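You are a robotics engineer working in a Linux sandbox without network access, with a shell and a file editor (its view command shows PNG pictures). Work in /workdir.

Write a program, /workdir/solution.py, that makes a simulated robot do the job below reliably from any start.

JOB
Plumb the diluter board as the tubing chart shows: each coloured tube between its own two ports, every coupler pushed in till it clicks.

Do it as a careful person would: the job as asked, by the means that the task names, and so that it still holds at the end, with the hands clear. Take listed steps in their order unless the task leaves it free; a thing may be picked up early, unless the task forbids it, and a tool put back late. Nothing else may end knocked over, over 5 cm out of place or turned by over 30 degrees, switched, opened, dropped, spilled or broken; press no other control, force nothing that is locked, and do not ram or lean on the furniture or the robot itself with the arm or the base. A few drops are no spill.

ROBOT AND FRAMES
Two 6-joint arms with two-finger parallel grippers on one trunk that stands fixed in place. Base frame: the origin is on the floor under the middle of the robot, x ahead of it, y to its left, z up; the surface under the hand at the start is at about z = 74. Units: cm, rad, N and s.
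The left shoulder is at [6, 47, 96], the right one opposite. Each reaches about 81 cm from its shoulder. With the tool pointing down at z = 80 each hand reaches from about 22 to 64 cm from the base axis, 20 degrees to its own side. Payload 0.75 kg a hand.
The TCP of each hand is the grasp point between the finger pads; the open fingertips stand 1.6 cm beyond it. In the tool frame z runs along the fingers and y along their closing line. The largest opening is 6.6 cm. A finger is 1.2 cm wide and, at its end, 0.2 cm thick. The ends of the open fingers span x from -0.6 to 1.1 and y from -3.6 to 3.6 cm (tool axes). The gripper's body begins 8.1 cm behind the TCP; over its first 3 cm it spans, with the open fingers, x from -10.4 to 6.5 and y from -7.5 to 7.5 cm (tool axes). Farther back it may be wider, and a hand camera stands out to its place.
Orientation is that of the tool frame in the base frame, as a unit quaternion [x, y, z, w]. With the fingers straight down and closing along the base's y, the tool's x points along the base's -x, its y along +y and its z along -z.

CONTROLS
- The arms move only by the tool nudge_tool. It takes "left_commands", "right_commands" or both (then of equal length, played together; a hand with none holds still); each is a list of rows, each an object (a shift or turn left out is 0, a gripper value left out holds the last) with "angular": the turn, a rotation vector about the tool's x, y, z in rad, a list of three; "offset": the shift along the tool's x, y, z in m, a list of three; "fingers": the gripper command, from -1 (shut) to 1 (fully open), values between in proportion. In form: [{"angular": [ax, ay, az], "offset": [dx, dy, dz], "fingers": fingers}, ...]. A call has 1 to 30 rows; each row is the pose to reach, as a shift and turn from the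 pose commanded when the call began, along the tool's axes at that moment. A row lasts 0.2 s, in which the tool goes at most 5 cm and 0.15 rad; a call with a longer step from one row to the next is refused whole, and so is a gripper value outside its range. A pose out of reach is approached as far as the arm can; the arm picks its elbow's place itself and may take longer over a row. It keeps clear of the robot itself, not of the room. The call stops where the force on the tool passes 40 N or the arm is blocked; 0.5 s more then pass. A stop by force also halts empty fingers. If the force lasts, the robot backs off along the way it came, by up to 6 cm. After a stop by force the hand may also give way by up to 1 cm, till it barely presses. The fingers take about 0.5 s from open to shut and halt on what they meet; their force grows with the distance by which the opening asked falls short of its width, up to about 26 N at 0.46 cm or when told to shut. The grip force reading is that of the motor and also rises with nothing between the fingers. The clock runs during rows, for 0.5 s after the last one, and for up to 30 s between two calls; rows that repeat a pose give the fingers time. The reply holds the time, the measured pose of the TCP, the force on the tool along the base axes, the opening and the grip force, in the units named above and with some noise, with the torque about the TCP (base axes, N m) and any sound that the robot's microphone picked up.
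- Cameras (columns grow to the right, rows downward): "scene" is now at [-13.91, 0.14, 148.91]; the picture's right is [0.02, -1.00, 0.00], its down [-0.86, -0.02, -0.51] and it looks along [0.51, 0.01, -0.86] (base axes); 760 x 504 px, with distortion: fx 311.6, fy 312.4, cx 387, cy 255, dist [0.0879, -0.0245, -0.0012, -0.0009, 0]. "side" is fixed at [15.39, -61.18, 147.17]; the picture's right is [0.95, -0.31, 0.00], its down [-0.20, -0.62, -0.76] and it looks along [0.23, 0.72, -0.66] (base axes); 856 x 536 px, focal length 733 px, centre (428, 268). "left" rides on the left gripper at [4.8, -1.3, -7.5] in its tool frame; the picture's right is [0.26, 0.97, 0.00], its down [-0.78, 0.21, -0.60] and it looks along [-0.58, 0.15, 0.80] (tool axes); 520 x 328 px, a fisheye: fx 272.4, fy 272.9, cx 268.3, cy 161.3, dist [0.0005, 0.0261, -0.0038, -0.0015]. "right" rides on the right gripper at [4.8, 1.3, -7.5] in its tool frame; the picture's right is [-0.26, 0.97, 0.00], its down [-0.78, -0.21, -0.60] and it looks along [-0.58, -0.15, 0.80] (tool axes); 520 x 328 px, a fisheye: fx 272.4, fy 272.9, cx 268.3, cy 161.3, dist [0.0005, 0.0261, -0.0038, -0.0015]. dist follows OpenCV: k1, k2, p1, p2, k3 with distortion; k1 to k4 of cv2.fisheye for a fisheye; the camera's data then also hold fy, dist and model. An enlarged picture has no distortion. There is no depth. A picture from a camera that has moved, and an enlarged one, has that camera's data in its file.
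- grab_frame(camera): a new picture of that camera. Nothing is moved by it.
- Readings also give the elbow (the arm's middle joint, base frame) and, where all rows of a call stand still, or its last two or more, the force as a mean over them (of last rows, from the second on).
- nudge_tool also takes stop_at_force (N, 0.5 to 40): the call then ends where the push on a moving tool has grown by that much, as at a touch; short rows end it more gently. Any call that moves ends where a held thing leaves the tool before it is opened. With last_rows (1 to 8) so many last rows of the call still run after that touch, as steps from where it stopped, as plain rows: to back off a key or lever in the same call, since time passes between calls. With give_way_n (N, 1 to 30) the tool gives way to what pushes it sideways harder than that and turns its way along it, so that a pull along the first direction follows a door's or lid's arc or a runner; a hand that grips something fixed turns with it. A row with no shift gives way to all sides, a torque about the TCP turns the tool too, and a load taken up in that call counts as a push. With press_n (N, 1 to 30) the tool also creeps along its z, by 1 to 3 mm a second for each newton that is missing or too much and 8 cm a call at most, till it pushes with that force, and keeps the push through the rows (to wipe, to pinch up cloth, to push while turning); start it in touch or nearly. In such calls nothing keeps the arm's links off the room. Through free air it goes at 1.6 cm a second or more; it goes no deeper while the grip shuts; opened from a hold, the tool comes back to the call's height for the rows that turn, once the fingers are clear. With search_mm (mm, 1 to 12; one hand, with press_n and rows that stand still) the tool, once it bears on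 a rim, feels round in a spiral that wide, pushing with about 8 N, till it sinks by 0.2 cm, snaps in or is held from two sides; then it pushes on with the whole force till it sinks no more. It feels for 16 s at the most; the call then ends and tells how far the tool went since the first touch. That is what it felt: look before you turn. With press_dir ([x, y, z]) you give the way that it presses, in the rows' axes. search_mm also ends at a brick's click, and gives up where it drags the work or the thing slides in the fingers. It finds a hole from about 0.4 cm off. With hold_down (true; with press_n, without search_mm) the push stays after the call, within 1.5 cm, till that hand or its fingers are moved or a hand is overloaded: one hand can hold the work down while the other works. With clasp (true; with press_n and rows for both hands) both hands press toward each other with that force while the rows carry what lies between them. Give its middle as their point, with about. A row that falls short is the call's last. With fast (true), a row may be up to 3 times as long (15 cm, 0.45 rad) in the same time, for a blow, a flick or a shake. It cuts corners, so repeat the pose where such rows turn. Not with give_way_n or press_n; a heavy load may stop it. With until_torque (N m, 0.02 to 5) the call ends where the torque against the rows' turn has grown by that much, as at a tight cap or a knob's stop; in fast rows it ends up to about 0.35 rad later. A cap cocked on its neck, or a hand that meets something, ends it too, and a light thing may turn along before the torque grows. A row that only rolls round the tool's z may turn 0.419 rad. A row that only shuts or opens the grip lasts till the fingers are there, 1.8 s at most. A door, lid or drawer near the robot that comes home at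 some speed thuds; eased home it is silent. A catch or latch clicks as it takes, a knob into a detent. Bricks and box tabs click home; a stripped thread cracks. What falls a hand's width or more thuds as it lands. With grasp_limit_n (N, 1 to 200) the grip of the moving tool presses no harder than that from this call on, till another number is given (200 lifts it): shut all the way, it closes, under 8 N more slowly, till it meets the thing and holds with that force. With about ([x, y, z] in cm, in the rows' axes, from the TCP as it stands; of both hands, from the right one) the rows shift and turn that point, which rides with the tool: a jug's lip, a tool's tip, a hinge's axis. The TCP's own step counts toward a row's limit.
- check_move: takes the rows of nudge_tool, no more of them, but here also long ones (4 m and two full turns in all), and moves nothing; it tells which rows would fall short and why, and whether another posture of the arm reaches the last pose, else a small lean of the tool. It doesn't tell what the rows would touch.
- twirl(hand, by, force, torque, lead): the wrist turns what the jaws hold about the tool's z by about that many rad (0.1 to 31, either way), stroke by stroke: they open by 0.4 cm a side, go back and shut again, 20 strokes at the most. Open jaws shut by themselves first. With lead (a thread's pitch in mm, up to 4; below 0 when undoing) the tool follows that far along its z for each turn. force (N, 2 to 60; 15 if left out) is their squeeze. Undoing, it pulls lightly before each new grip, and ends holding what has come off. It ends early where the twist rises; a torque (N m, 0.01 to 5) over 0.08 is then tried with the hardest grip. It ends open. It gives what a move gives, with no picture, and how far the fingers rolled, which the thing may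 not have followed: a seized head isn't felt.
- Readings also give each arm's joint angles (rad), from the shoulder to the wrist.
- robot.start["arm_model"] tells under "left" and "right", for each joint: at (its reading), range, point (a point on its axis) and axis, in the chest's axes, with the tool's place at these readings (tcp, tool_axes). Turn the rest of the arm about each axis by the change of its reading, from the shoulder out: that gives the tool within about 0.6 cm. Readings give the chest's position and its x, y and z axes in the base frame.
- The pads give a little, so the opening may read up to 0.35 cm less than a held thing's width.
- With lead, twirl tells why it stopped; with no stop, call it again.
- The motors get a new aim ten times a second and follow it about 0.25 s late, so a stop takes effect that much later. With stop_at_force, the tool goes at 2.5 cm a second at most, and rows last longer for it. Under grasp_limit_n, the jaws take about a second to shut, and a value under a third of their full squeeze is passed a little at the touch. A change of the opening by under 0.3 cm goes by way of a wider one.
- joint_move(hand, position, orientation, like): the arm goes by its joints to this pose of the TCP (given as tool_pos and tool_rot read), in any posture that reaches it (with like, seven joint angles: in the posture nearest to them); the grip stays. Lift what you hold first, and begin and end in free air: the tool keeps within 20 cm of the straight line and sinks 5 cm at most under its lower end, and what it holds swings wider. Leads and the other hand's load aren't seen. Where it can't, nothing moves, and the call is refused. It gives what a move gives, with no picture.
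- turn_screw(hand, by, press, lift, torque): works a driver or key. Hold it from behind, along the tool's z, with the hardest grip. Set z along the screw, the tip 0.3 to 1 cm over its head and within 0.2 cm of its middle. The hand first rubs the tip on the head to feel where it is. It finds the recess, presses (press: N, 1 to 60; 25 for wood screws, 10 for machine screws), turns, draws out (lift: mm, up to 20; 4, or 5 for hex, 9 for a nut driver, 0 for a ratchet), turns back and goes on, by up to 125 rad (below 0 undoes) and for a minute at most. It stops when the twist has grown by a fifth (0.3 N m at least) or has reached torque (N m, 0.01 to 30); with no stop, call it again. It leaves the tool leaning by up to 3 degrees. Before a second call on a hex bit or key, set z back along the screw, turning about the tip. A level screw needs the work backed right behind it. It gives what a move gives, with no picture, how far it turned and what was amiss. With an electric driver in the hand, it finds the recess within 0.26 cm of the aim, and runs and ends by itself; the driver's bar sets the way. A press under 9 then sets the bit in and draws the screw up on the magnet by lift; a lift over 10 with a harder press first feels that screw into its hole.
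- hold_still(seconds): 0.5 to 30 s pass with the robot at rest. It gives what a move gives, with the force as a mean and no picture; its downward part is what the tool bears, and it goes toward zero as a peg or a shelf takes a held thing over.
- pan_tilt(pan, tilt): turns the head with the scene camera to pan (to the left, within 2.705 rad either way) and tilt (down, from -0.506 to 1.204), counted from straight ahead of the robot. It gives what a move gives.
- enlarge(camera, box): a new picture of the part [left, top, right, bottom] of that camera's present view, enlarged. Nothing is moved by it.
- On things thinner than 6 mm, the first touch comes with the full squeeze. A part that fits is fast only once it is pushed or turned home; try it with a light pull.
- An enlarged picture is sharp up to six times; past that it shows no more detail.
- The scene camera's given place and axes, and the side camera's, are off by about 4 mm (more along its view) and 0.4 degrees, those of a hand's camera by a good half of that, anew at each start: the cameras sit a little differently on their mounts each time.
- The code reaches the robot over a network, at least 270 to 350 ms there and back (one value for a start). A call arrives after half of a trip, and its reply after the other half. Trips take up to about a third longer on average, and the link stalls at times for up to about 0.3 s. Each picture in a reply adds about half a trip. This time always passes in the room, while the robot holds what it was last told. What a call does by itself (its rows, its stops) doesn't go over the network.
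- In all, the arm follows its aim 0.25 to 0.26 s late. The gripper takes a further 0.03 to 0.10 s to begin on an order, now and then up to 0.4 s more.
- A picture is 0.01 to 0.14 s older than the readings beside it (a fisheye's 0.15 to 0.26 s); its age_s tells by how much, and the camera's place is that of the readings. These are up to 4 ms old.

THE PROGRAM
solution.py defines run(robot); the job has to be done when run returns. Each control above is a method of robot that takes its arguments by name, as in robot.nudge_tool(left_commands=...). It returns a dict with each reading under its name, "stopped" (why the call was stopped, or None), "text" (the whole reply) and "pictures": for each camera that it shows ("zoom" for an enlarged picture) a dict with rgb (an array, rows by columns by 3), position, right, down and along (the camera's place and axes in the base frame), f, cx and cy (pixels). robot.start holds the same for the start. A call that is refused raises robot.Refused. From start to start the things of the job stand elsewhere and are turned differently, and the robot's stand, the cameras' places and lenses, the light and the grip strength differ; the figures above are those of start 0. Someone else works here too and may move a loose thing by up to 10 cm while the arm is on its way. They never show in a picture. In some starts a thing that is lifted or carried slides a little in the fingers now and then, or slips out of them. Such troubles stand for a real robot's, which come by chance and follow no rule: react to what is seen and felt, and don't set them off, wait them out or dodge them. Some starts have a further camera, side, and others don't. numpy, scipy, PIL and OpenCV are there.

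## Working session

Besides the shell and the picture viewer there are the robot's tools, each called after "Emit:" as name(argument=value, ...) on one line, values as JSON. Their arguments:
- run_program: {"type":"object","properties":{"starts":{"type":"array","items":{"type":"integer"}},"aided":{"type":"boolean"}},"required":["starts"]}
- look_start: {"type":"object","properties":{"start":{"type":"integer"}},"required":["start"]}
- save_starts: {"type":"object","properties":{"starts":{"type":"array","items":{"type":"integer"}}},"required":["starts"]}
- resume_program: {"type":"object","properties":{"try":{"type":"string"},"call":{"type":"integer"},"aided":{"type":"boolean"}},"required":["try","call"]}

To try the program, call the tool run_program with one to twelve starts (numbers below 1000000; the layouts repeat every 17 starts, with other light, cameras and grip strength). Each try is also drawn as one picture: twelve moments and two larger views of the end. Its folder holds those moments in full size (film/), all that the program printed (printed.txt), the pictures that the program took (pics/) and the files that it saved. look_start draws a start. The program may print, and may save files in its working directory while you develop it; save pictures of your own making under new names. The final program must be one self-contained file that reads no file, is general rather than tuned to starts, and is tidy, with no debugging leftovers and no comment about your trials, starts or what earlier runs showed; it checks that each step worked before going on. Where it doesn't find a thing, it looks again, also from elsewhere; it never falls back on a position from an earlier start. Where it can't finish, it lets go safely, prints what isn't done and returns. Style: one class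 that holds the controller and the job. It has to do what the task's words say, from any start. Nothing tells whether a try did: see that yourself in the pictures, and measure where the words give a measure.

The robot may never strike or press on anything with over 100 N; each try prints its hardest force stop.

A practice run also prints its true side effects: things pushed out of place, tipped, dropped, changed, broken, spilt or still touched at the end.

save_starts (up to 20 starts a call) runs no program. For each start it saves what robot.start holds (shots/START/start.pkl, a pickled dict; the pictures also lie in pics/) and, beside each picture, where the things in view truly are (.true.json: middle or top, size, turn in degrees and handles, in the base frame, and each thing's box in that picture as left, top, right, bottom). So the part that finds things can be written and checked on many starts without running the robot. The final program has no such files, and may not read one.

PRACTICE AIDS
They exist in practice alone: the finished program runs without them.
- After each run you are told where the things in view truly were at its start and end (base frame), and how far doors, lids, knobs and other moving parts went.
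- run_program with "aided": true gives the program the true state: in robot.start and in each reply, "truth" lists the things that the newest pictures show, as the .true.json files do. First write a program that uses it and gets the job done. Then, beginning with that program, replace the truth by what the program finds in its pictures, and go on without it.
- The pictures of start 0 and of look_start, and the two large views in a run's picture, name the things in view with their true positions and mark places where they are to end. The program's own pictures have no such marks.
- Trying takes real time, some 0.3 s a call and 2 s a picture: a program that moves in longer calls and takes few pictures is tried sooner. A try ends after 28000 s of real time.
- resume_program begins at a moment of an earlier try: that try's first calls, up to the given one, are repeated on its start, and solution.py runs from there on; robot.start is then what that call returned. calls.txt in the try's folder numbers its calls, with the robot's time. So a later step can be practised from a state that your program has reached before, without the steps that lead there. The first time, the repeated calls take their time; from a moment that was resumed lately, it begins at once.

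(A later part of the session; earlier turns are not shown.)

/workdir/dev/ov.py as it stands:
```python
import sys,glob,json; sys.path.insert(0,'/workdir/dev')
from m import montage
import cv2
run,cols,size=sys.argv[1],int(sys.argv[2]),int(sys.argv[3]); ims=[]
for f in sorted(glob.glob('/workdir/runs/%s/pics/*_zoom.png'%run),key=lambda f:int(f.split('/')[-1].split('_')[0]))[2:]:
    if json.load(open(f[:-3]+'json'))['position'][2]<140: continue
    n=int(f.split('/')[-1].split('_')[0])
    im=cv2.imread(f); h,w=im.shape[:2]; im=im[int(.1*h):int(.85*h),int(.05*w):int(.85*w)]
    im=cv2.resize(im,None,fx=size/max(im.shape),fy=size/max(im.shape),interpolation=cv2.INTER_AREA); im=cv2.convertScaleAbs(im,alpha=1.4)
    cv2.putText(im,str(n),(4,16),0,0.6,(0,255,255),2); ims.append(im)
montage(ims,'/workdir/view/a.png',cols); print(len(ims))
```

```bash
cd /workdir && cp dev/solution_031.py solution.py && md5sum solution.py && cat src/d_job.py | sed -n 420,895p
```

```text
8a5a9d6716fae43eaebefdbfc4e224f1  solution.py
                         and angle_between(failed[:3, 2], pose[:3, 2]) < 0.3
                         for failed in self.failures) ** 2

    def stranding(self, end):
        """A cost for leaving a tube's end at this place: too near the board or the table's edge."""
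        x, y, _ = carry(inverse(self.board), end)
        return 8 * ramp(x, -14, -8) + 4 * ramp(x, -24, -29) + 4 * ramp(abs(y), 20, 27)

    def grasps(self, hand, colour, coupler, angles, neck=0.0):
        """The ways in which this hand can take the coupler, the cheapest first: (cost, grasp)."""
        centre, axis = coupler
        anchor, tubes = self.anchor(colour), self.arches(colour)
        if anchor is not None:
            tubes = np.concatenate([tubes, arch((anchor, -UP), coupler, self.length[colour])[:-5]])
        lying = abs(axis[2]) < 0.25
        rolls = [0, 0.2, -0.2, 0.4, -0.4] if lying else np.radians(np.arange(-120, 121, 15))
        spare = (0.85 if neck else 0.45) * np.array([0, 1, -1])
        asides = spare if lying and self.on_board(centre, margin=3) else [0]
        found = []
        for angle, roll, aside in itertools.product(angles, rolls, asides):
            inward = turn(axis * roll) @ axes(axis, [1e-3, 0, -1])[:, 0]
            grasp = grasp_pose(centre - neck * axis, axis, inward, angle, aside)
            poses = [backed_off(grasp, back) for back in (0, 2, 4, 6)]
            cost = self.strain(hand, poses) + (40 if lying else 0.8) * roll ** 2 + neck + abs(aside)
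            if cost < np.inf:
                cost += self.crowding(hand, poses, PICK_OPENING, tubes)
            if cost < np.inf:
                found.append((cost + self.snagging(colour, grasp) + self.distrust(grasp), grasp))
        return sorted(found, key=lambda item: item[0])

    def pluggings(self, hand, colour, name, held, other_end):
        """The poses in which this hand can have the held coupler seated: (cost, pose)."""
        seat = self.port(name, SEATED_Z)
        tubes = np.concatenate([self.arches(colour),
                                arch((seat, -UP), other_end, self.length[colour])[5:]])
        for heading in np.radians(np.arange(-180, 180, 10)):
            final = posed(held, seat, -UP, level(heading))
            poses = [final, shifted(final, 2 * UP), shifted(final, (HOVER_Z - SEATED_Z) * UP),
                     shifted(final, UP - 4 * final[:3, 2])]
            cost = self.strain(hand, poses)
            if cost < np.inf:
                backward = abs(wrapped(heading_of(other_end[0] - seat) - heading))
                cost += self.crowding(hand, poses, PICK_OPENING, tubes)
                cost += 4 * ramp(backward, 1.4, np.pi) + self.distrust(final)
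            if cost < np.inf:
                yield cost, final

    def routes(self, colour, centre, other, name):
        """Ways for a coupler to go to a port: (cost, detour, how the other end will then be)."""
        anchor, hover = self.anchor(colour), self.port(name, HOVER_Z)
        if anchor is None:
            detours = [[carry(self.board, [front, np.clip(PORTS[name][1] + side, -30, 25), 80.5])]
                       for front in (-14, -22) for side in (-8, 0, 8)]
        else:
            radius = max(9.0, (distance(centre[:2], anchor[:2])
                               + distance(hover[:2], anchor[:2])) / 2)
            halfway = unit(unit((centre - anchor) * [1, 1, 0]) + unit((hover - anchor) * [1, 1, 0]))
            detours = [[(anchor + sign * radius * halfway) * [1, 1, 0] + HOVER_Z * UP]
                       for sign in (1, -1)]
        for detour in [[], *detours]:
            line = along_line([centre, *detour, hover], 30)
            cost = 0.03 * np.linalg.norm(np.diff(line, axis=0), axis=1).sum()
            if anchor is None:
                end = trailed(other, line, self.length[colour], STANDOFF)
                second = next(self.port(port) for port in self.chart[colour] if port != name)
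                swing = abs(wrapped(heading_of(end - hover) - heading_of(second - hover)))
                yield cost + self.stranding(end) + 1.5 * swing, detour, standing_at(end, hover)
            else:
                closest = np.linalg.norm((line - anchor)[:, :2], axis=1).min()
                cost += 6 * ramp(closest, min(9, distance(hover[:2], anchor[:2])), 2)
                yield cost, detour, (anchor, -UP)

    def deliveries(self, hand, colour, start, held, other):
        """The ways to bring a held coupler over an open port, as options for best_option."""
        centre = carry(start, held[0])
        for name in self.open_ports(colour):
            routes = sorted(self.routes(colour, centre, other, name),
                            key=lambda route: route[0])[:3]
            for cost, final in self.pluggings(hand, colour, name, held, routes[0][2]):
                hover = self.port(name, HOVER_Z) - 1.8 * level(heading_of(final[:3, 2]))
                twist = 0.7 * tilt_and_yaw(start, final)[1] ** 2
                for route_cost, detour, end in routes:
                    yield {"cost": cost + twist + route_cost, "hand": hand, "start": start,
                           "held": held, "stops": [*detour, hover], "final": final,
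                           "port": name, "other end": end}

    def resting_places(self, colour, centre, other):
        """Places where a coupler could be put down: (cost of plugging from there, coupler)."""
        anchor, length = self.anchor(colour), self.length[colour]
        if anchor is None:
            layouts = []
            for x, y in itertools.product((-15, -19, -23), (-31, -25, -18, -13, -8, 8, 13, 18, 22)):
                place = carry(self.board, [x, y, TABLE_Z + BARREL])
                end = trailed(other, [centre, place], length, 1.0)
                x, y, _ = carry(inverse(self.board), end)
                risk = (0.35 * max(0, length - distance(place, other)) + 4 * ramp(x, -12, -8)
                        + 5 * ramp(x, -26, -31) + 10 * ramp(y, 23, 28) + 5 * ramp(y, -30, -38))
                layouts.append((risk, [(place, unit(place - end)), (end, unit(end - place))]))
        else:
            places = [anchor + STANDOFF * length * level(bearing)
                      for bearing in np.radians(np.arange(0, 360, 20))]
            layouts = [(self.stranding(place), [standing_at(place, anchor)]) for place in places]
        places = [(risk + self.plan_plugging(colour, couplers)["cost"], couplers[0])
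                  for risk, couplers in layouts if risk < 5]
        return sorted(places, key=lambda place: place[0])[:8]

    def set_downs(self, hand, colour, start, held, places):
        """The ways to put a held coupler down at these places, as options for best_option.

        A tube that is plugged in at its other end springs back if it is taken far."""
        tubes, per_cm = self.arches(colour), 0.03 if self.anchor(colour) is None else 0.25
        for cost, (centre, axis) in places:
            final = posed(held, centre + 0.4 * UP, axis, -UP)
            poses = [final, backed_off(final, 4)]
            cost += self.strain(hand, poses) + self.crowding(hand, poses, PICK_OPENING, tubes)
            cost += per_cm * distance(centre, carry(start, held[0]))
            cost += 0.3 * tilt_and_yaw(start, final)[1] ** 2 + self.distrust(final)
            yield {"cost": cost + SHIFT_COST * (1 + 2 * self.shifts[colour]),
                   "hand": hand, "start": start, "held": held, "stops": [centre + 3.5 * UP],
                   "final": final, "port": None}

    def transport(self, option, tubes):
        """The best path that lifts the held coupler and takes it by the stops, and its cost."""
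        hand, start, held = option["hand"], option["start"], option["held"]
        centre = carry(start, held[0])
        best = np.inf, None
        for extra, timing in itertools.product((0, 3.5, 8, 12), TIMINGS):
            if best[0] < 0.6 * extra + 0.5:
                break
            lift = max(1.5, (81.0 if self.on_board(centre) else 78.5) + extra - centre[2])
            rise = straight(start, shifted(start, lift * UP), 1.5)
            path = rise + carrying(rise[-1], held[0],
                                   [stop + extra * UP for stop in option["stops"]],
                                   *tilt_and_yaw(start, option["final"]), timing)
            if extra:
                path += straight(path[-1], shifted(path[-1], -extra * UP), 1.5)
            cost = 0.6 * extra + self.strain(hand, path, slack=0.05)
            if cost < best[0]:
                cost += self.crowding(hand, path[len(rise) - 1::2], HELD_WIDTH, tubes, held)
            if cost < best[0]:
                best = cost, path
        return best

    def best_option(self, colour, options):
        """The cheapest option, with its path; its cost is infinite if none can be carried out."""
        best, tubes = {"cost": np.inf}, self.arches(colour)
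        for option in sorted(options, key=lambda option: option["cost"])[:60]:
            if option["cost"] >= best["cost"] - 1.0:
                break
            extra, path = self.transport(option, tubes)
            if option["cost"] + extra < best["cost"]:
                best = dict(option, cost=option["cost"] + extra, path=path)
        return best

    def other_end(self, colour, coupler, couplers):
        """The centre of the tube's other loose coupler, or a guess at it."""
        centre, axis = coupler
        others = [other for other, _ in couplers if distance(other, centre) > 5]
        return others[0] if others else centre - self.length[colour] * level(heading_of(axis))

    def plan_plugging(self, colour, couplers):
        """The best way to take one of these couplers and plug it in."""
        options = []
        for hand, coupler in itertools.product(SIDE, couplers):
            other = self.other_end(colour, coupler, couplers)
            for cost, grasp in self.grasps(hand, colour, coupler, [GRIP_ANGLE])[:4]:
                options += [dict(option, cost=option["cost"] + cost) for option in self.deliveries(
                    hand, colour, grasp, moved(inverse(grasp), coupler), other)]
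        return self.best_option(colour, options)

    def plan_shifting(self, colour, couplers):
        """The best way to take one of these couplers to where it can be plugged in from."""
        options = []
        for coupler in couplers:
            grasps = [(hand, *found) for hand, neck in itertools.product(SIDE, (0, NECK))
                      for found in self.grasps(hand, colour, coupler, SHIFT_ANGLES, neck)[:8]]
            places = grasps and self.resting_places(colour, coupler[0],
                                                    self.other_end(colour, coupler, couplers))
            places = [place for place in places if distance(place[1][0], coupler[0]) > 3]
            for hand, cost, grasp in grasps:
                options += [dict(option, cost=option["cost"] + cost) for option in self.set_downs(
                    hand, colour, grasp, moved(inverse(grasp), coupler), places)]
        return self.best_option(colour, options)

    def plan(self, colour, plugging=None):
        """The best next step for this tube: to plug a coupler in, or first to shift one."""
        plans = [plugging or self.plan_plugging(colour, self.loose[colour])]
        if plans[0]["cost"] > 7.5:
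            plans.append(self.plan_shifting(colour, self.loose[colour]))
        return min(plans, key=lambda plan: plan["cost"])

    # ------------------------------------------------------------ handling a coupler

    def find_coupler(self, hand, colour, coupler, reach, lean):
        """The coupler near this guess as the hand's camera shows it, or None."""
        for more in (0, 1):
            picture, hidden = self.hand_look(hand, coupler[0] - 0.3 * coupler[1],
                                             2.9 + reach + more)
            centre, axis, match, on_edge = fit_coupler(picture, colour, *coupler, reach + more,
                                                       lean + 0.3 * more, hidden)
            if match > 0.25 and on_edge > 0.5 and match + on_edge > 1.05:
                return centre, axis
        return None

    def approach(self, colour, plan):
        """Bring a hand over the coupler, planning anew if it isn't as thought.

        Returns the plan and the coupler as the hand sees it, or None."""
        for leeway, lean in ((2, 0.25), (3, 0.3), (5, 0.5)):
            if plan["cost"] == np.inf:
                return None
            hand, expected = plan["hand"], moved(plan["start"], plan["held"])
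            self.park(next(other for other in SIDE if other != hand))
            seen = (self.travel(hand, backed_off(plan["start"], 6))
                    and self.find_coupler(hand, colour, expected, 2.5, 0.55))
            if not seen:
                self.failures.append(plan["start"])
                self.phantoms[colour].append(expected[0])
                return None
            centre, axis = seen
            if distance(centre, expected[0]) < leeway and angle_between(axis, expected[1]) < lean:
                return plan, seen
            axis = axis if abs(axis[2]) > 0.2 else unit(axis * [1, 1, 0])
            z = max(floor_under(self.board, centre) + resting_height(axis), centre[2] - 1)
            self.loose[colour] = [(np.array([*centre[:2], z]), axis)] + [
                other for other in self.loose[colour] if distance(other[0], expected[0]) > 1]
            plan = self.plan(colour)
        return None

    def regrasp(self, hand, plan, centre, axis):
        """The planned grasp, moved onto this coupler and turned with it as far as the arm can."""
        held = plan["held"]
        place, planned = moved(plan["start"], held)
        for share in (0, 0.35, 0.7, 1):
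            aim = unit(axis + share * (planned - axis))
            inward = axes(aim, plan["start"][:3, 2])[:, 0]
            grasp = grasp_pose(centre - neck_of(held) * axis, aim, inward,
                               angle_between(held[1], UP), held[0][1])
            if self.strain(hand, [grasp], slack=0.04) + self.crowding(
                    hand, [shifted(grasp, place - centre + 0.3 * UP)], PICK_OPENING, []) < np.inf:
                break
        return grasp

    def straddle(self, hand, colour, plan, coupler, beyond):
        """Set the open fingers round the coupler, taking it to be farther than it looks by beyond.

        Returns the coupler as last seen, or None."""
        for back in (2.2, 0, 0, 0):
            grasp = self.regrasp(hand, plan, *self.farther(hand, coupler, beyond))
            onward = grasp[:3, 3] - backed_off(grasp, 1)[:3, 3]
            if self.miss(hand, grasp, onward) < 0.18:
                break
            if not self.ease(hand, backed_off(grasp, back), onward, 0.12 + 0.15 * back,
                             PICK_OPENING):
                return coupler if self.miss(hand, grasp, onward) < 0.4 else None
            coupler = self.find_coupler(hand, colour, coupler, 0.5 + 0.2 * back, 0.2)
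            if not coupler:
                break
        return coupler

    def farther(self, hand, coupler, beyond):
        eye = (self.tool(hand) @ self.mount[hand])[:3, 3]
        return coupler[0] + beyond * unit(coupler[0] - eye), coupler[1]

    def pick(self, hand, colour, plan, coupler):
        """Close the fingers on the coupler as the plan has it. True if they hold it.

        A dark coupler's shadow can make it look too near, so a second try reaches farther,
        unless the fingers have already landed on something."""
        for beyond in (0, 1.0):
            coupler = self.straddle(hand, colour, plan, coupler, beyond)
            if not coupler:
                break
            landed = self.blocked(hand)
            self.grip(hand, 0)
            centre, axis = moved(inverse(self.tool(hand)), self.farther(hand, coupler, beyond))
            self.held = centre * [1, 0, 1], unit(axis * [1, 0, 1])
            if self.holding(hand):
                self.draw_out(hand)
                return True
            self.grip(hand, PICK_OPENING)
            if landed:
                break
        return False

    def draw_out(self, hand):
        """If the held coupler stands in a port, pull it straight up: its catch may have taken."""
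        centre, axis = moved(self.tool(hand), self.held)
        nearest = min(distance(centre, self.port(name, SEATED_Z)) for name in PORTS)
        if axis[2] < -0.9 and nearest < 2.5:
            self.push(hand, -axis, [-force * axis for force in (6, 12, 18, 24, 24)])

    def holding(self, hand):
        return (0.15 if neck_of(self.held) > NECK - 1 else 0.95) < self.opening(hand) < 1.6

    def sight_port(self, hand, colour, port, reach, neighbours=()):
        """Measure the held coupler and the port in one picture.

        Returns whether the coupler was seen in the fingers, and (port, its normal) or None."""
        tool = self.tool(hand)
        centre, axis = moved(tool, self.held)
        picture, hidden = self.hand_look(hand, [centre - 0.8 * axis, port], 1.6 + 0.7 * reach)
        for slip, lean in ((0.6, 0.25), (1.5, 0.7)):
            *seen, match, on_edge = fit_coupler(picture, colour, centre, axis, slip, lean, hidden,
                                                tool[:3, 1])
            if match > 0.25 and on_edge > 0.7:
                self.held = moved(inverse(tool), seen)
                break
        hidden = np.maximum(hidden, coupler_cover(picture, *moved(tool, self.held)))
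        return (self.holding(hand) and match + on_edge > 1.0,
                fit_port(picture, port, reach, hidden, neighbours))

    def tip(self, hand):
        return carry(self.tool(hand), self.held[0] + TIP * self.held[1])

    def find_port(self, hand, colour, name):
        """Find the port from above, from a few places if need be: (port, its normal), or None."""
        frame = axes(UP, self.tool(hand)[:3, 2])
        neighbours = [self.port(other) for other in PORTS if other not in (name, *self.seated)]
        for step in ((-1.5, 0, 0), (-0.5, 1.2, 0.3), (-0.5, -2.4, 0), None):
            in_hand, port = self.sight_port(hand, colour, self.port(name), 3.0, neighbours)
            if in_hand and port:
                return port
            if not (step and self.holding(hand) and self.slide(hand, frame @ step)):
                return None

    def line_up(self, hand, colour, name, port, normal):
        """Bring the stem just over the hole and square to it: (port, its normal), or None."""
        misses = 0
        for height in (1.2, 0.6, 0.6, 0.6, 0.6, 0.6):
            tool = self.tool(hand)
            rotation = turn(swing_onto(tool[:3, :3] @ self.held[1], -normal)) @ tool[:3, :3]
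            goal = pose_of(port - rotation @ (self.held[0] + TIP * self.held[1]), rotation)
            final = posed(self.held, self.port(name, SEATED_Z), -UP, rotation[:, 2])
            if (misses > 1 or self.crowding(hand, [final], HELD_WIDTH, []) == np.inf
                    or not self.ease(hand, shifted(goal, height * normal), -normal,
                                     0.06 if height < 1 else 0.25)):
                return None
            in_hand, seen = self.sight_port(hand, colour, port, 0.6 + misses)
            if not (in_hand and seen):
                misses += 1
                continue
            port, normal = seen
            above = self.tip(hand) - port
            if (above @ normal < 0.9 and np.linalg.norm(np.cross(above, normal)) < 0.08
                    and angle_between(self.tool(hand)[:3, :3] @ self.held[1], -normal) < 0.04):
                break
        return seen if in_hand else None

    def push_home(self, hand, port, normal):
        """Push the stem, now in the hole, home until it clicks, rocking it if need be."""
        round_about = np.tile(circle(1, 8), (2, 1))
        for force, rock in ((16, 0), (18, 6), (23, 9)):
            left = 1.2 + (self.tip(hand) - port) @ normal
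            forces = [-normal * force * share for share in (0.3, 0.6, 1, 1)]
            if rock:
                forces += [*(rock * round_about - force * normal), -force * normal]
            if self.clicked or not self.push(hand, -normal * np.clip(left, 0, 0.9), forces):
                return

    def plug(self, hand, colour, name):
        """Set the held coupler, now near its port, into the hole and push it home."""
        self.clicked = False
        seen, veer = self.find_port(hand, colour, name), np.zeros(3)
        for _ in range(5):
            seen = seen and self.line_up(hand, colour, name, *seen)
            if not seen:
                return False
            port, normal = seen
            above = (self.tip(hand) - port) @ normal
            self.push(hand, -normal * (above + 0.5) - veer, [-2 * normal] * 2)
            in_hand, seen_now = self.sight_port(hand, colour, port, 0.5)
            port, _ = seen_now or seen
            astray = np.cross(normal, np.cross(self.tip(hand) - port, normal))
            veer += np.clip(0.4 * astray, -0.15, 0.15)
            if in_hand and (port - self.tip(hand)) @ normal > 0.25:
                self.push_home(hand, port, normal)
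            if self.clicked:
                self.seated[name] = colour
                self.push(hand, np.zeros(3), [np.zeros(3)])
                return True
            self.push(hand, 0.3 * normal, [6 * normal] * 2)
            self.slide(hand, normal * max(0, 1.0 - (self.tip(hand) - port) @ normal))
            in_hand, seen_now = self.sight_port(hand, colour, port, 0.8)
            seen = in_hand and (seen_now or seen)
        return False

    def deliver(self, hand, colour, other):
        """Carry the held coupler to a port and plug it in. True if it clicked home."""
        options = self.deliveries(hand, colour, self.tool(hand), self.held, other)
        plan = self.best_option(colour, options)
        if plan["cost"] < np.inf:
            if self.follow(hand, plan["path"]) and self.plug(hand, colour, plan["port"]):
                self.loose[colour], self.shifts[colour] = [plan["other end"]], 0
                return True
            self.failures.append(plan["final"])
        return False

    def put_down(self, hand, colour, other):
        """Put the held coupler where it can well be taken again, or else on the table below."""
        start = self.tool(hand)
        places = self.resting_places(colour, carry(start, self.held[0]), other)
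        places = [(min(cost, 40), coupler) for cost, coupler in places]
        plan = self.best_option(colour, self.set_downs(hand, colour, start, self.held, places))
        if plan["cost"] < np.inf:
            self.follow(hand, plan["path"] + straight(plan["path"][-1], plan["final"], 0.7))
            self.failures.append(plan["final"])
        self.shifts[colour] += 1

    def let_go(self, hand):
        self.grip(hand, PICK_OPENING)
        self.slide(hand, UP - 4 * self.tool(hand)[:3, 2])

    def advance(self, colour, plan):
        """Take a coupler of this colour, and plug it in or put it in a better place."""
        near = self.approach(colour, plan)
        if near is not None:
            plan, coupler = near
            hand, other = plan["hand"], self.other_end(colour, coupler, self.loose[colour])
            if not self.pick(hand, colour, plan, coupler):
                self.failures.append(plan["start"])
            elif not (plan["port"] and self.deliver(hand, colour, other)) and self.holding(hand):
                self.put_down(hand, colour, other)
            self.let_go(hand)
        for hand in SIDE:
            self.park(hand)

    # ------------------------------------------------------------ the whole job

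    def plumb(self, tries, limit):
        """Plug the tubes in, those with the farthest ports first, up to limit tries for each."""
        rank = {colour: -sum(PORTS[name][0] for name in self.chart[colour]) for colour in COLOURS}
        while True:
            self.survey()
            left = [colour for colour in COLOURS
                    if self.open_ports(colour) and tries[colour] < limit]
            if not left:
                return
            due = ([colour for colour in left if self.anchor(colour) is not None]
                   or [colour for colour in left if rank[colour] == min(map(rank.get, left))])
            plans = {colour: self.plan_plugging(colour, self.loose[colour]) for colour in due}
            colour = min(due, key=lambda colour: plans[colour]["cost"])
            tries[colour] += 1
            plan = self.plan(colour, plans[colour])
            if plan["cost"] == np.inf:
                plan = self.search(colour)
                tries[colour] += 2 * (plan["cost"] == np.inf)
            self.advance(colour, plan)

    def run(self):
        for hand in SIDE:
            self.park(hand)
        if not self.find_board_and_chart():
            print("Nothing done: the board or its chart wasn't found.")
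            return
        for hand in SIDE:
            self.calibrate(hand)
            self.park(hand)
        tries = dict.fromkeys(COLOURS, 0)
        for limit in TRIES_PER_TUBE:
            try:
                self.plumb(tries, limit)
            except (ValueError, cv2.error, self.robot.Refused) as trouble:
                print(f"A step broke off: {trouble}")
                for hand in SIDE:
                    self.let_go(hand)
                    self.park(hand)
        missing = [name for name in PORTS if name not in self.seated]
        if missing:
            print("Not plugged in: " + ", ".join(missing))
        else:
            print("All ten couplers clicked home.")


def run(robot):
    Plumber(robot).run()
```

```bash
cd /workdir && md5sum solution.py && python dev/s.py 033
```

```text
8a5a9d6716fae43eaebefdbfc4e224f1  solution.py
===== 033_start68004
44 #19 blue 11.6 l a70 -23,10>-23,22 h93: putdown
98 #35 blue 3.2 l a52 -21,22>splitter A h-80: L H [snap]
170 #69 blue 2.7 l a52 -11,3>filter in h10: L H [snap]
221 #94 green 5.3 l a52 -24,18>valve in h-90: putdown
292 #115 green 5.3 r a52 -14,-25>valve in h90: NO-PORT DELIVER-FAIL putdown
350 #138 green 9.3 r a52 -15,-31>filter out h80: L H [snap]
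415 #165 green 5.2 l a52 2,4>valve in h-20: PICK-FAIL
444 #179 green 7.4 l a52 2,4>valve in h-20: PICK-FAIL
473 #193 green 14.7 l a52 2,4>valve in h-20: PICK-FAIL
500 #204 green 20.6 l a70 2,4>-13,-6 h-0: NOT-SEEN
525 #212 green 16.6 r a52 2,4>-13,-6 h-0: [stopped in row 4 (left hand): the force on the tool passed its limit a] PICK-FAIL
569 #228 green 22.0 l a52 2,4>-12,-0 h-20: NOT-SEEN
608 #240 green 16.6 r a52 2,4>-13,-6 h-0: NOT-SEEN
625 #245 green 21.5 l a52 2,4>-12,-0 h-20: NOT-SEEN
650 #252 black 7.6 r a90 -28,-21>-19,-25 h-79: putdown
697 #267 black 2.0 r a52 -18,-31>mixer A h80: L H [snap]
758 #296 black 5.2 l a52 -15,-0>capillary out h-80: PICK-FAIL
785 #308 black 1.2 l a52 -18,2>capillary out h-80: L H [snap]
866 #348 red 5.0 l a90 -15,6>-23,22 h105: putdown
919 #361 red 2.2 l a52 -22,22>splitter B h-100: L H [snap]
981 #391 red 0.7 l a52 -9,3>capillary in h20: L H [snap]
1034 #418 yellow 6.9 r a90 -12,-5>-23,-25 h-110: putdown
1124 #438 yellow 2.2 r a52 -18,-25>mixer B h100: L H [snap]
1179 #463 yellow 1.1 r a52 -9,-2>valve out h-10: L H [snap]
1235 #492 green 22.2 l a52 2,4>-12,-0 h-20: [stopped in row 8 (left hand): the force on the tool passed its limit a] PICK-FAIL
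1271 #505 green 25.4 l a52 2,4>-12,-0 h-20: PICK-FAIL [stopped in row 4 (left hand): the force on the tool passed its limit a]
1312 #524 green 23.8 r a52 2,4>-13,-6 h-0: NOT-SEEN
1333 #531 green 26.5 r a52 2,4>-13,-6 h-0: PICK-FAIL [stopped in row 5 (left hand): the force on the tool passed its limit a]
1405 #562 green 15.3 l a52 1,12>valve in h-20: [stopped in row 22 (left hand): the arm was blocked ] DELIVER-FAIL putdown [stopped in row 19 (left hand): the arm was blocked ]
1480 #590 green 15.2 l a52 -0,10>valve in h-20: NOT-SEEN
1499 #596 green 17.9 l a52 -0,10>valve in h-20: NOT-SEEN
1561 #612 green 21.3 l a52 -0,10>valve in h-20: NOT-SEEN
1580 #618 green 22.4 l a52 -0,10>valve in h-20: [stopped in row 20 (left hand): the arm was blocked ] DELIVER-FAIL putdown [stopped in row 13 (left hand): the arm was blocked ]
1633.4 END 9 seated
===== 033_start68011
45 #19 blue 6.4 l a90 -23,4>-23,22 h85: putdown
105 #36 blue 3.4 l a52 -23,22>splitter A h-70: L H [snap]
183 #74 blue 3.2 l a52 -16,9>filter in h0: L H [snap]
265 #115 green 8.4 l a52 -20,14>valve in h-80: L H [snap]
370 #163 green 3.8 r a52 -16,-16>filter out h70: L H [snap]
420 #187 black 8.9 r a52 -18,-29>mixer A h80: L H [snap]
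496 #216 black 0.8 l a52 -14,6>capillary out h-80: L H [snap]
566 #248 yellow 12.1 r a90 -9,-11>-19,-31 h-102: putdown [stopped in row 4 (right hand): the held thing left the tool stopped in]
614 #262 yellow 17.4 r a90 -9,-10>-23,-31 h-108: putdown
666 #276 yellow 1.9 r a52 -22,-30>mixer B h90: L H [snap]
723 #303 yellow 1.4 r a52 -9,-3>valve out h-10: L H [snap]
801 #345 red 6.0 l a115 -15,3>-15,22 h-93: putdown
858 #362 red 2.9 l a52 -14,23>splitter B h-90: L H [snap]
912 #388 red 1.1 l a52 -11,4>capillary in h10: L H [snap]
968.7 END 10 seated
```

```bash
cd /workdir && python dev/ov.py 033_start68004 6 310; cat src/c_plan.py
```

```text
36


# ---------------------------------------------------------------- shapes and ways

GRIP_ANGLE = np.radians(52)     # between the fingers and a coupler that is to be plugged in
FINGER_CORNER = np.array([0.55, 0.0, 1.6])
NECK = 3.4                      # from a coupler's centre to where its tube can be gripped instead
HELD_WIDTH, PICK_OPENING, WIDE_OPENING = 1.3, 2.7, 5.0
SEATED_Z, HOVER_Z = 78.85, 82.8
STANDOFF = 0.65                 # of a tube's length: how far a loose end stands from an upright one
LONGEST_TUBE = 45.0
DECK_X, DECK_Z = 17.7, 84.1     # the arms keep out of what is behind and below this edge
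TABLE_TOP = (-31, 11), (-42, 27.5)      # in the board's frame
OVERHANG = (-33, 11), (-42, 38)         # where a coloured end may hang; black is lost on the floor
BACK_AREA = (10, 22), (-22, 29)         # behind the board, clear of the things on its right

# The board's parts, as (x from, x to, y from, y to, top).
BOARD_PARTS = np.array(
    [(-PLATE_X, PLATE_X, -PLATE_Y, PLATE_Y, PLATE_Z), (-5.5, 5.2, 17.3, 20.7, PORT_Z),
     (-5.5, 5.2, -20.7, -17.3, PORT_Z), (3.2, 6.4, -4.6, 4.6, 78.4),
     (-5.4, -3.4, -12.0, 12.0, 77.3), (-5.3, -3.5, -8.9, -7.1, 79.2),
     (-0.5, 0.5, 20.7, 23.0, 77.2), (-0.5, 0.5, -23.0, -20.7, 77.2)]
    + [(x - 2.0, x + 1.4, y - 1.5, y + 1.5, PORT_Z) for x, y in PORT_XY if abs(y) < 15])
KNOB = (-4.4, -8.0)


def box_points(low, high, spacing=1.5):
    """Points all over the surface of a box."""
    lines = [np.linspace(a, b, int(np.ceil((b - a) / spacing)) + 1) for a, b in zip(low, high)]
    points = np.stack(np.meshgrid(*lines), axis=-1).reshape(-1, 3)
    return points[((points == low) | (points == high)).any(axis=1)]


@functools.cache
def gripper_points(opening):
    """The surface of a gripper, its cameras and its wrist, in the tool frame."""
    grid = np.meshgrid([0, 0.5, 1, 1.6, 2.4, 3.4, 4.5, 5.6, 6.8, 8], [-1, 0, 1], [0, 1])
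    fingers = [finger_points(opening, sign, *grid).reshape(-1, 3) for sign in (1, -1)]
    return np.concatenate(fingers + [
        box_points((-3.5, -7.5, -10.4), (2.6, 7.5, -8.0)),
        box_points((3.0, -2.4, -11.0), (6.3, 2.4, -7.0)),
        box_points((-11.2, -2.2, -13.8), (-5.0, 2.2, -9.6), 2.1),
        box_points((-3.5, -3.5, -23.0), (3.5, 3.5, -11.0), 2.4)])


@functools.cache
def gripper_tree(opening):
    return cKDTree(gripper_points(opening))


def solid_gaps(points, parts):
    """How far points in the board's frame are from the table, its far right and these parts."""
    x, y, z = np.moveaxis(points, -1, 0)
    far_right = np.maximum(11.5 + CHART_LEAN * (z - TABLE_Z) - x, y - BACK_AREA[1][0])
    gaps = np.minimum(z - TABLE_Z, far_right)
    low = z < parts[:, 4].max() + 2
    x, y, z = x[low, None], y[low, None], z[low, None]
    beyond = np.stack([np.maximum(parts[:, 0] - x, x - parts[:, 1]),
                       np.maximum(parts[:, 2] - y, y - parts[:, 3]), z - parts[:, 4]])
    outside = np.linalg.norm(np.maximum(beyond, 0), axis=0) + np.minimum(beyond.max(axis=0), 0)
    gaps[low] = np.minimum(gaps[low], outside.min(axis=1))
    return gaps


def chart_gaps(points):
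    """How far points in the chart's frame are from it."""
    x, y, z = np.moveaxis(points, -1, 0)
    return np.maximum(CHART_LEAN * (z - TABLE_Z) - x, np.abs(y) - CHART_Y)


def arch(first, second, length):
    """Points along a tube whose couplers' centres are this far apart when it lies straight."""
    part = np.linspace(0, 1, 25)[:, None]
    (start, leave), (end, arrive) = [(centre - TIP * axis, -axis)
                                     for centre, axis in (first, second)]
    for handle in np.arange(1.0, length):
        curve = ((1 - part) ** 3 * start + 3 * (1 - part) ** 2 * part * (start + handle * leave)
                 + 3 * (1 - part) * part ** 2 * (end + handle * arrive) + part ** 3 * end)
        if np.linalg.norm(np.diff(curve, axis=0), axis=1).sum() > length - 2 * TIP:
            break
    return curve


def grasp_pose(centre, axis, inward, angle, aside):
    """The tool's pose on a coupler, the fingers coming in along inward, at angle to its axis.

    The coupler lies aside from the middle between the fingers. Their ends stay well behind the
    barrel's front, which has to reach the port."""
    rotation = axes(np.cos(angle) * axis + np.sin(angle) * inward, axis)
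    standing = ramp(abs(axis[2]), 0.2, 0.6)
    lowest = (max(np.cos(angle), 0) * 2 * FINGER_CORNER[0]
              + 1.2 * abs(rotation[2, 1]) * (1 - standing))
    depth = 0.57 - lowest + 0.25 * standing
    corner = centre - 0.15 * axis + depth * inward - aside * rotation[:, 1]
    return pose_of(corner - rotation @ FINGER_CORNER, rotation)


def neck_of(held):
    """How far behind the usual place the fingers have this coupler."""
    return float((held[0] - FINGER_CORNER) @ held[1]) - 0.15


def backed_off(grasp, back):
    """The pose from which the fingers slide onto a coupler."""
    return shifted(grasp, back * unit(UP - 2 * grasp[:3, 2]))


def posed(held, centre, axis, inward):
    """The tool's pose that has the held coupler at this place, the fingers coming along inward."""
    rotation = axes(axis, inward) @ axes(held[1], UP).T
    return pose_of(centre - rotation @ held[0], rotation)


def moved(pose, coupler):
    return carry(pose, coupler[0]), pose[:3, :3] @ coupler[1]


def standing_at(place, port):
    """A loose coupler that stands on its tip at this place, its tube arching over from the port."""
    axis = 0.6 * unit((place - port) * [1, 1, 0]) - 0.8 * UP
    return np.array([*place[:2], TABLE_Z + resting_height(axis)]), axis


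def along_line(stops, count):
    """Evenly spaced points on the line through these stops."""
    run = np.concatenate([[0], np.cumsum(np.linalg.norm(np.diff(stops, axis=0), axis=1) + 1e-6)])
    marks = np.linspace(0, run[-1], count)
    return np.column_stack([np.interp(marks, run, column) for column in np.transpose(stops)])


def swing_onto(direction, goal):
    """The least turn, as a rotation vector, that takes one direction onto another."""
    return unit(np.cross(direction, goal)) * angle_between(direction, goal)


def tilt_and_yaw(start, end):
    """The turn from one pose to another, as a tilt (a level rotation vector) and then a yaw."""
    rotation = end[:3, :3] @ start[:3, :3].T
    tilt = swing_onto(rotation[2], UP)
    return tilt, heading_of(rotation @ turn(tilt)[0])


def carrying(start, point, stops, tilt, yaw, timing):
    """Tool poses that take a point of the tool by the stops, while it tilts and yaws.

    timing gives the shares of the way at which tilting, then yawing, begin and end."""
    stops = np.array([carry(start, point), *stops])
    rate = np.linalg.norm(tilt) / (timing[1] - timing[0]) + abs(yaw) / (timing[3] - timing[2])
    count = int(max(np.linalg.norm(np.diff(stops, axis=0), axis=1).sum() / 2, rate / 0.09)) + 2
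    path = []
    for share, place in zip(np.linspace(0, 1, count), along_line(stops, count)):
        rotation = (turn(UP * yaw * ramp(share, *timing[2:]))
                    @ turn(tilt * ramp(share, *timing[:2])) @ start[:3, :3])
        path.append(pose_of(place - rotation @ point, rotation))
    return path[1:]


def trailed(loose, stops, length, standoff):
    """Where a tube's loose end comes to rest when the other goes by the stops.

    standoff is the share of the tube's length that the ends are then apart at the most."""
    loose = loose[:2]
    for share, held in zip(np.linspace(0, 1, 40), along_line(stops, 40)[:, :2]):
        reach = length * (1 - (1 - standoff) * ramp(share, 0, 0.5))
        loose = held + unit(loose - held) * np.clip(distance(loose, held), 0.85 * reach, reach)
    return np.array([*loose, TABLE_Z + BARREL])
```

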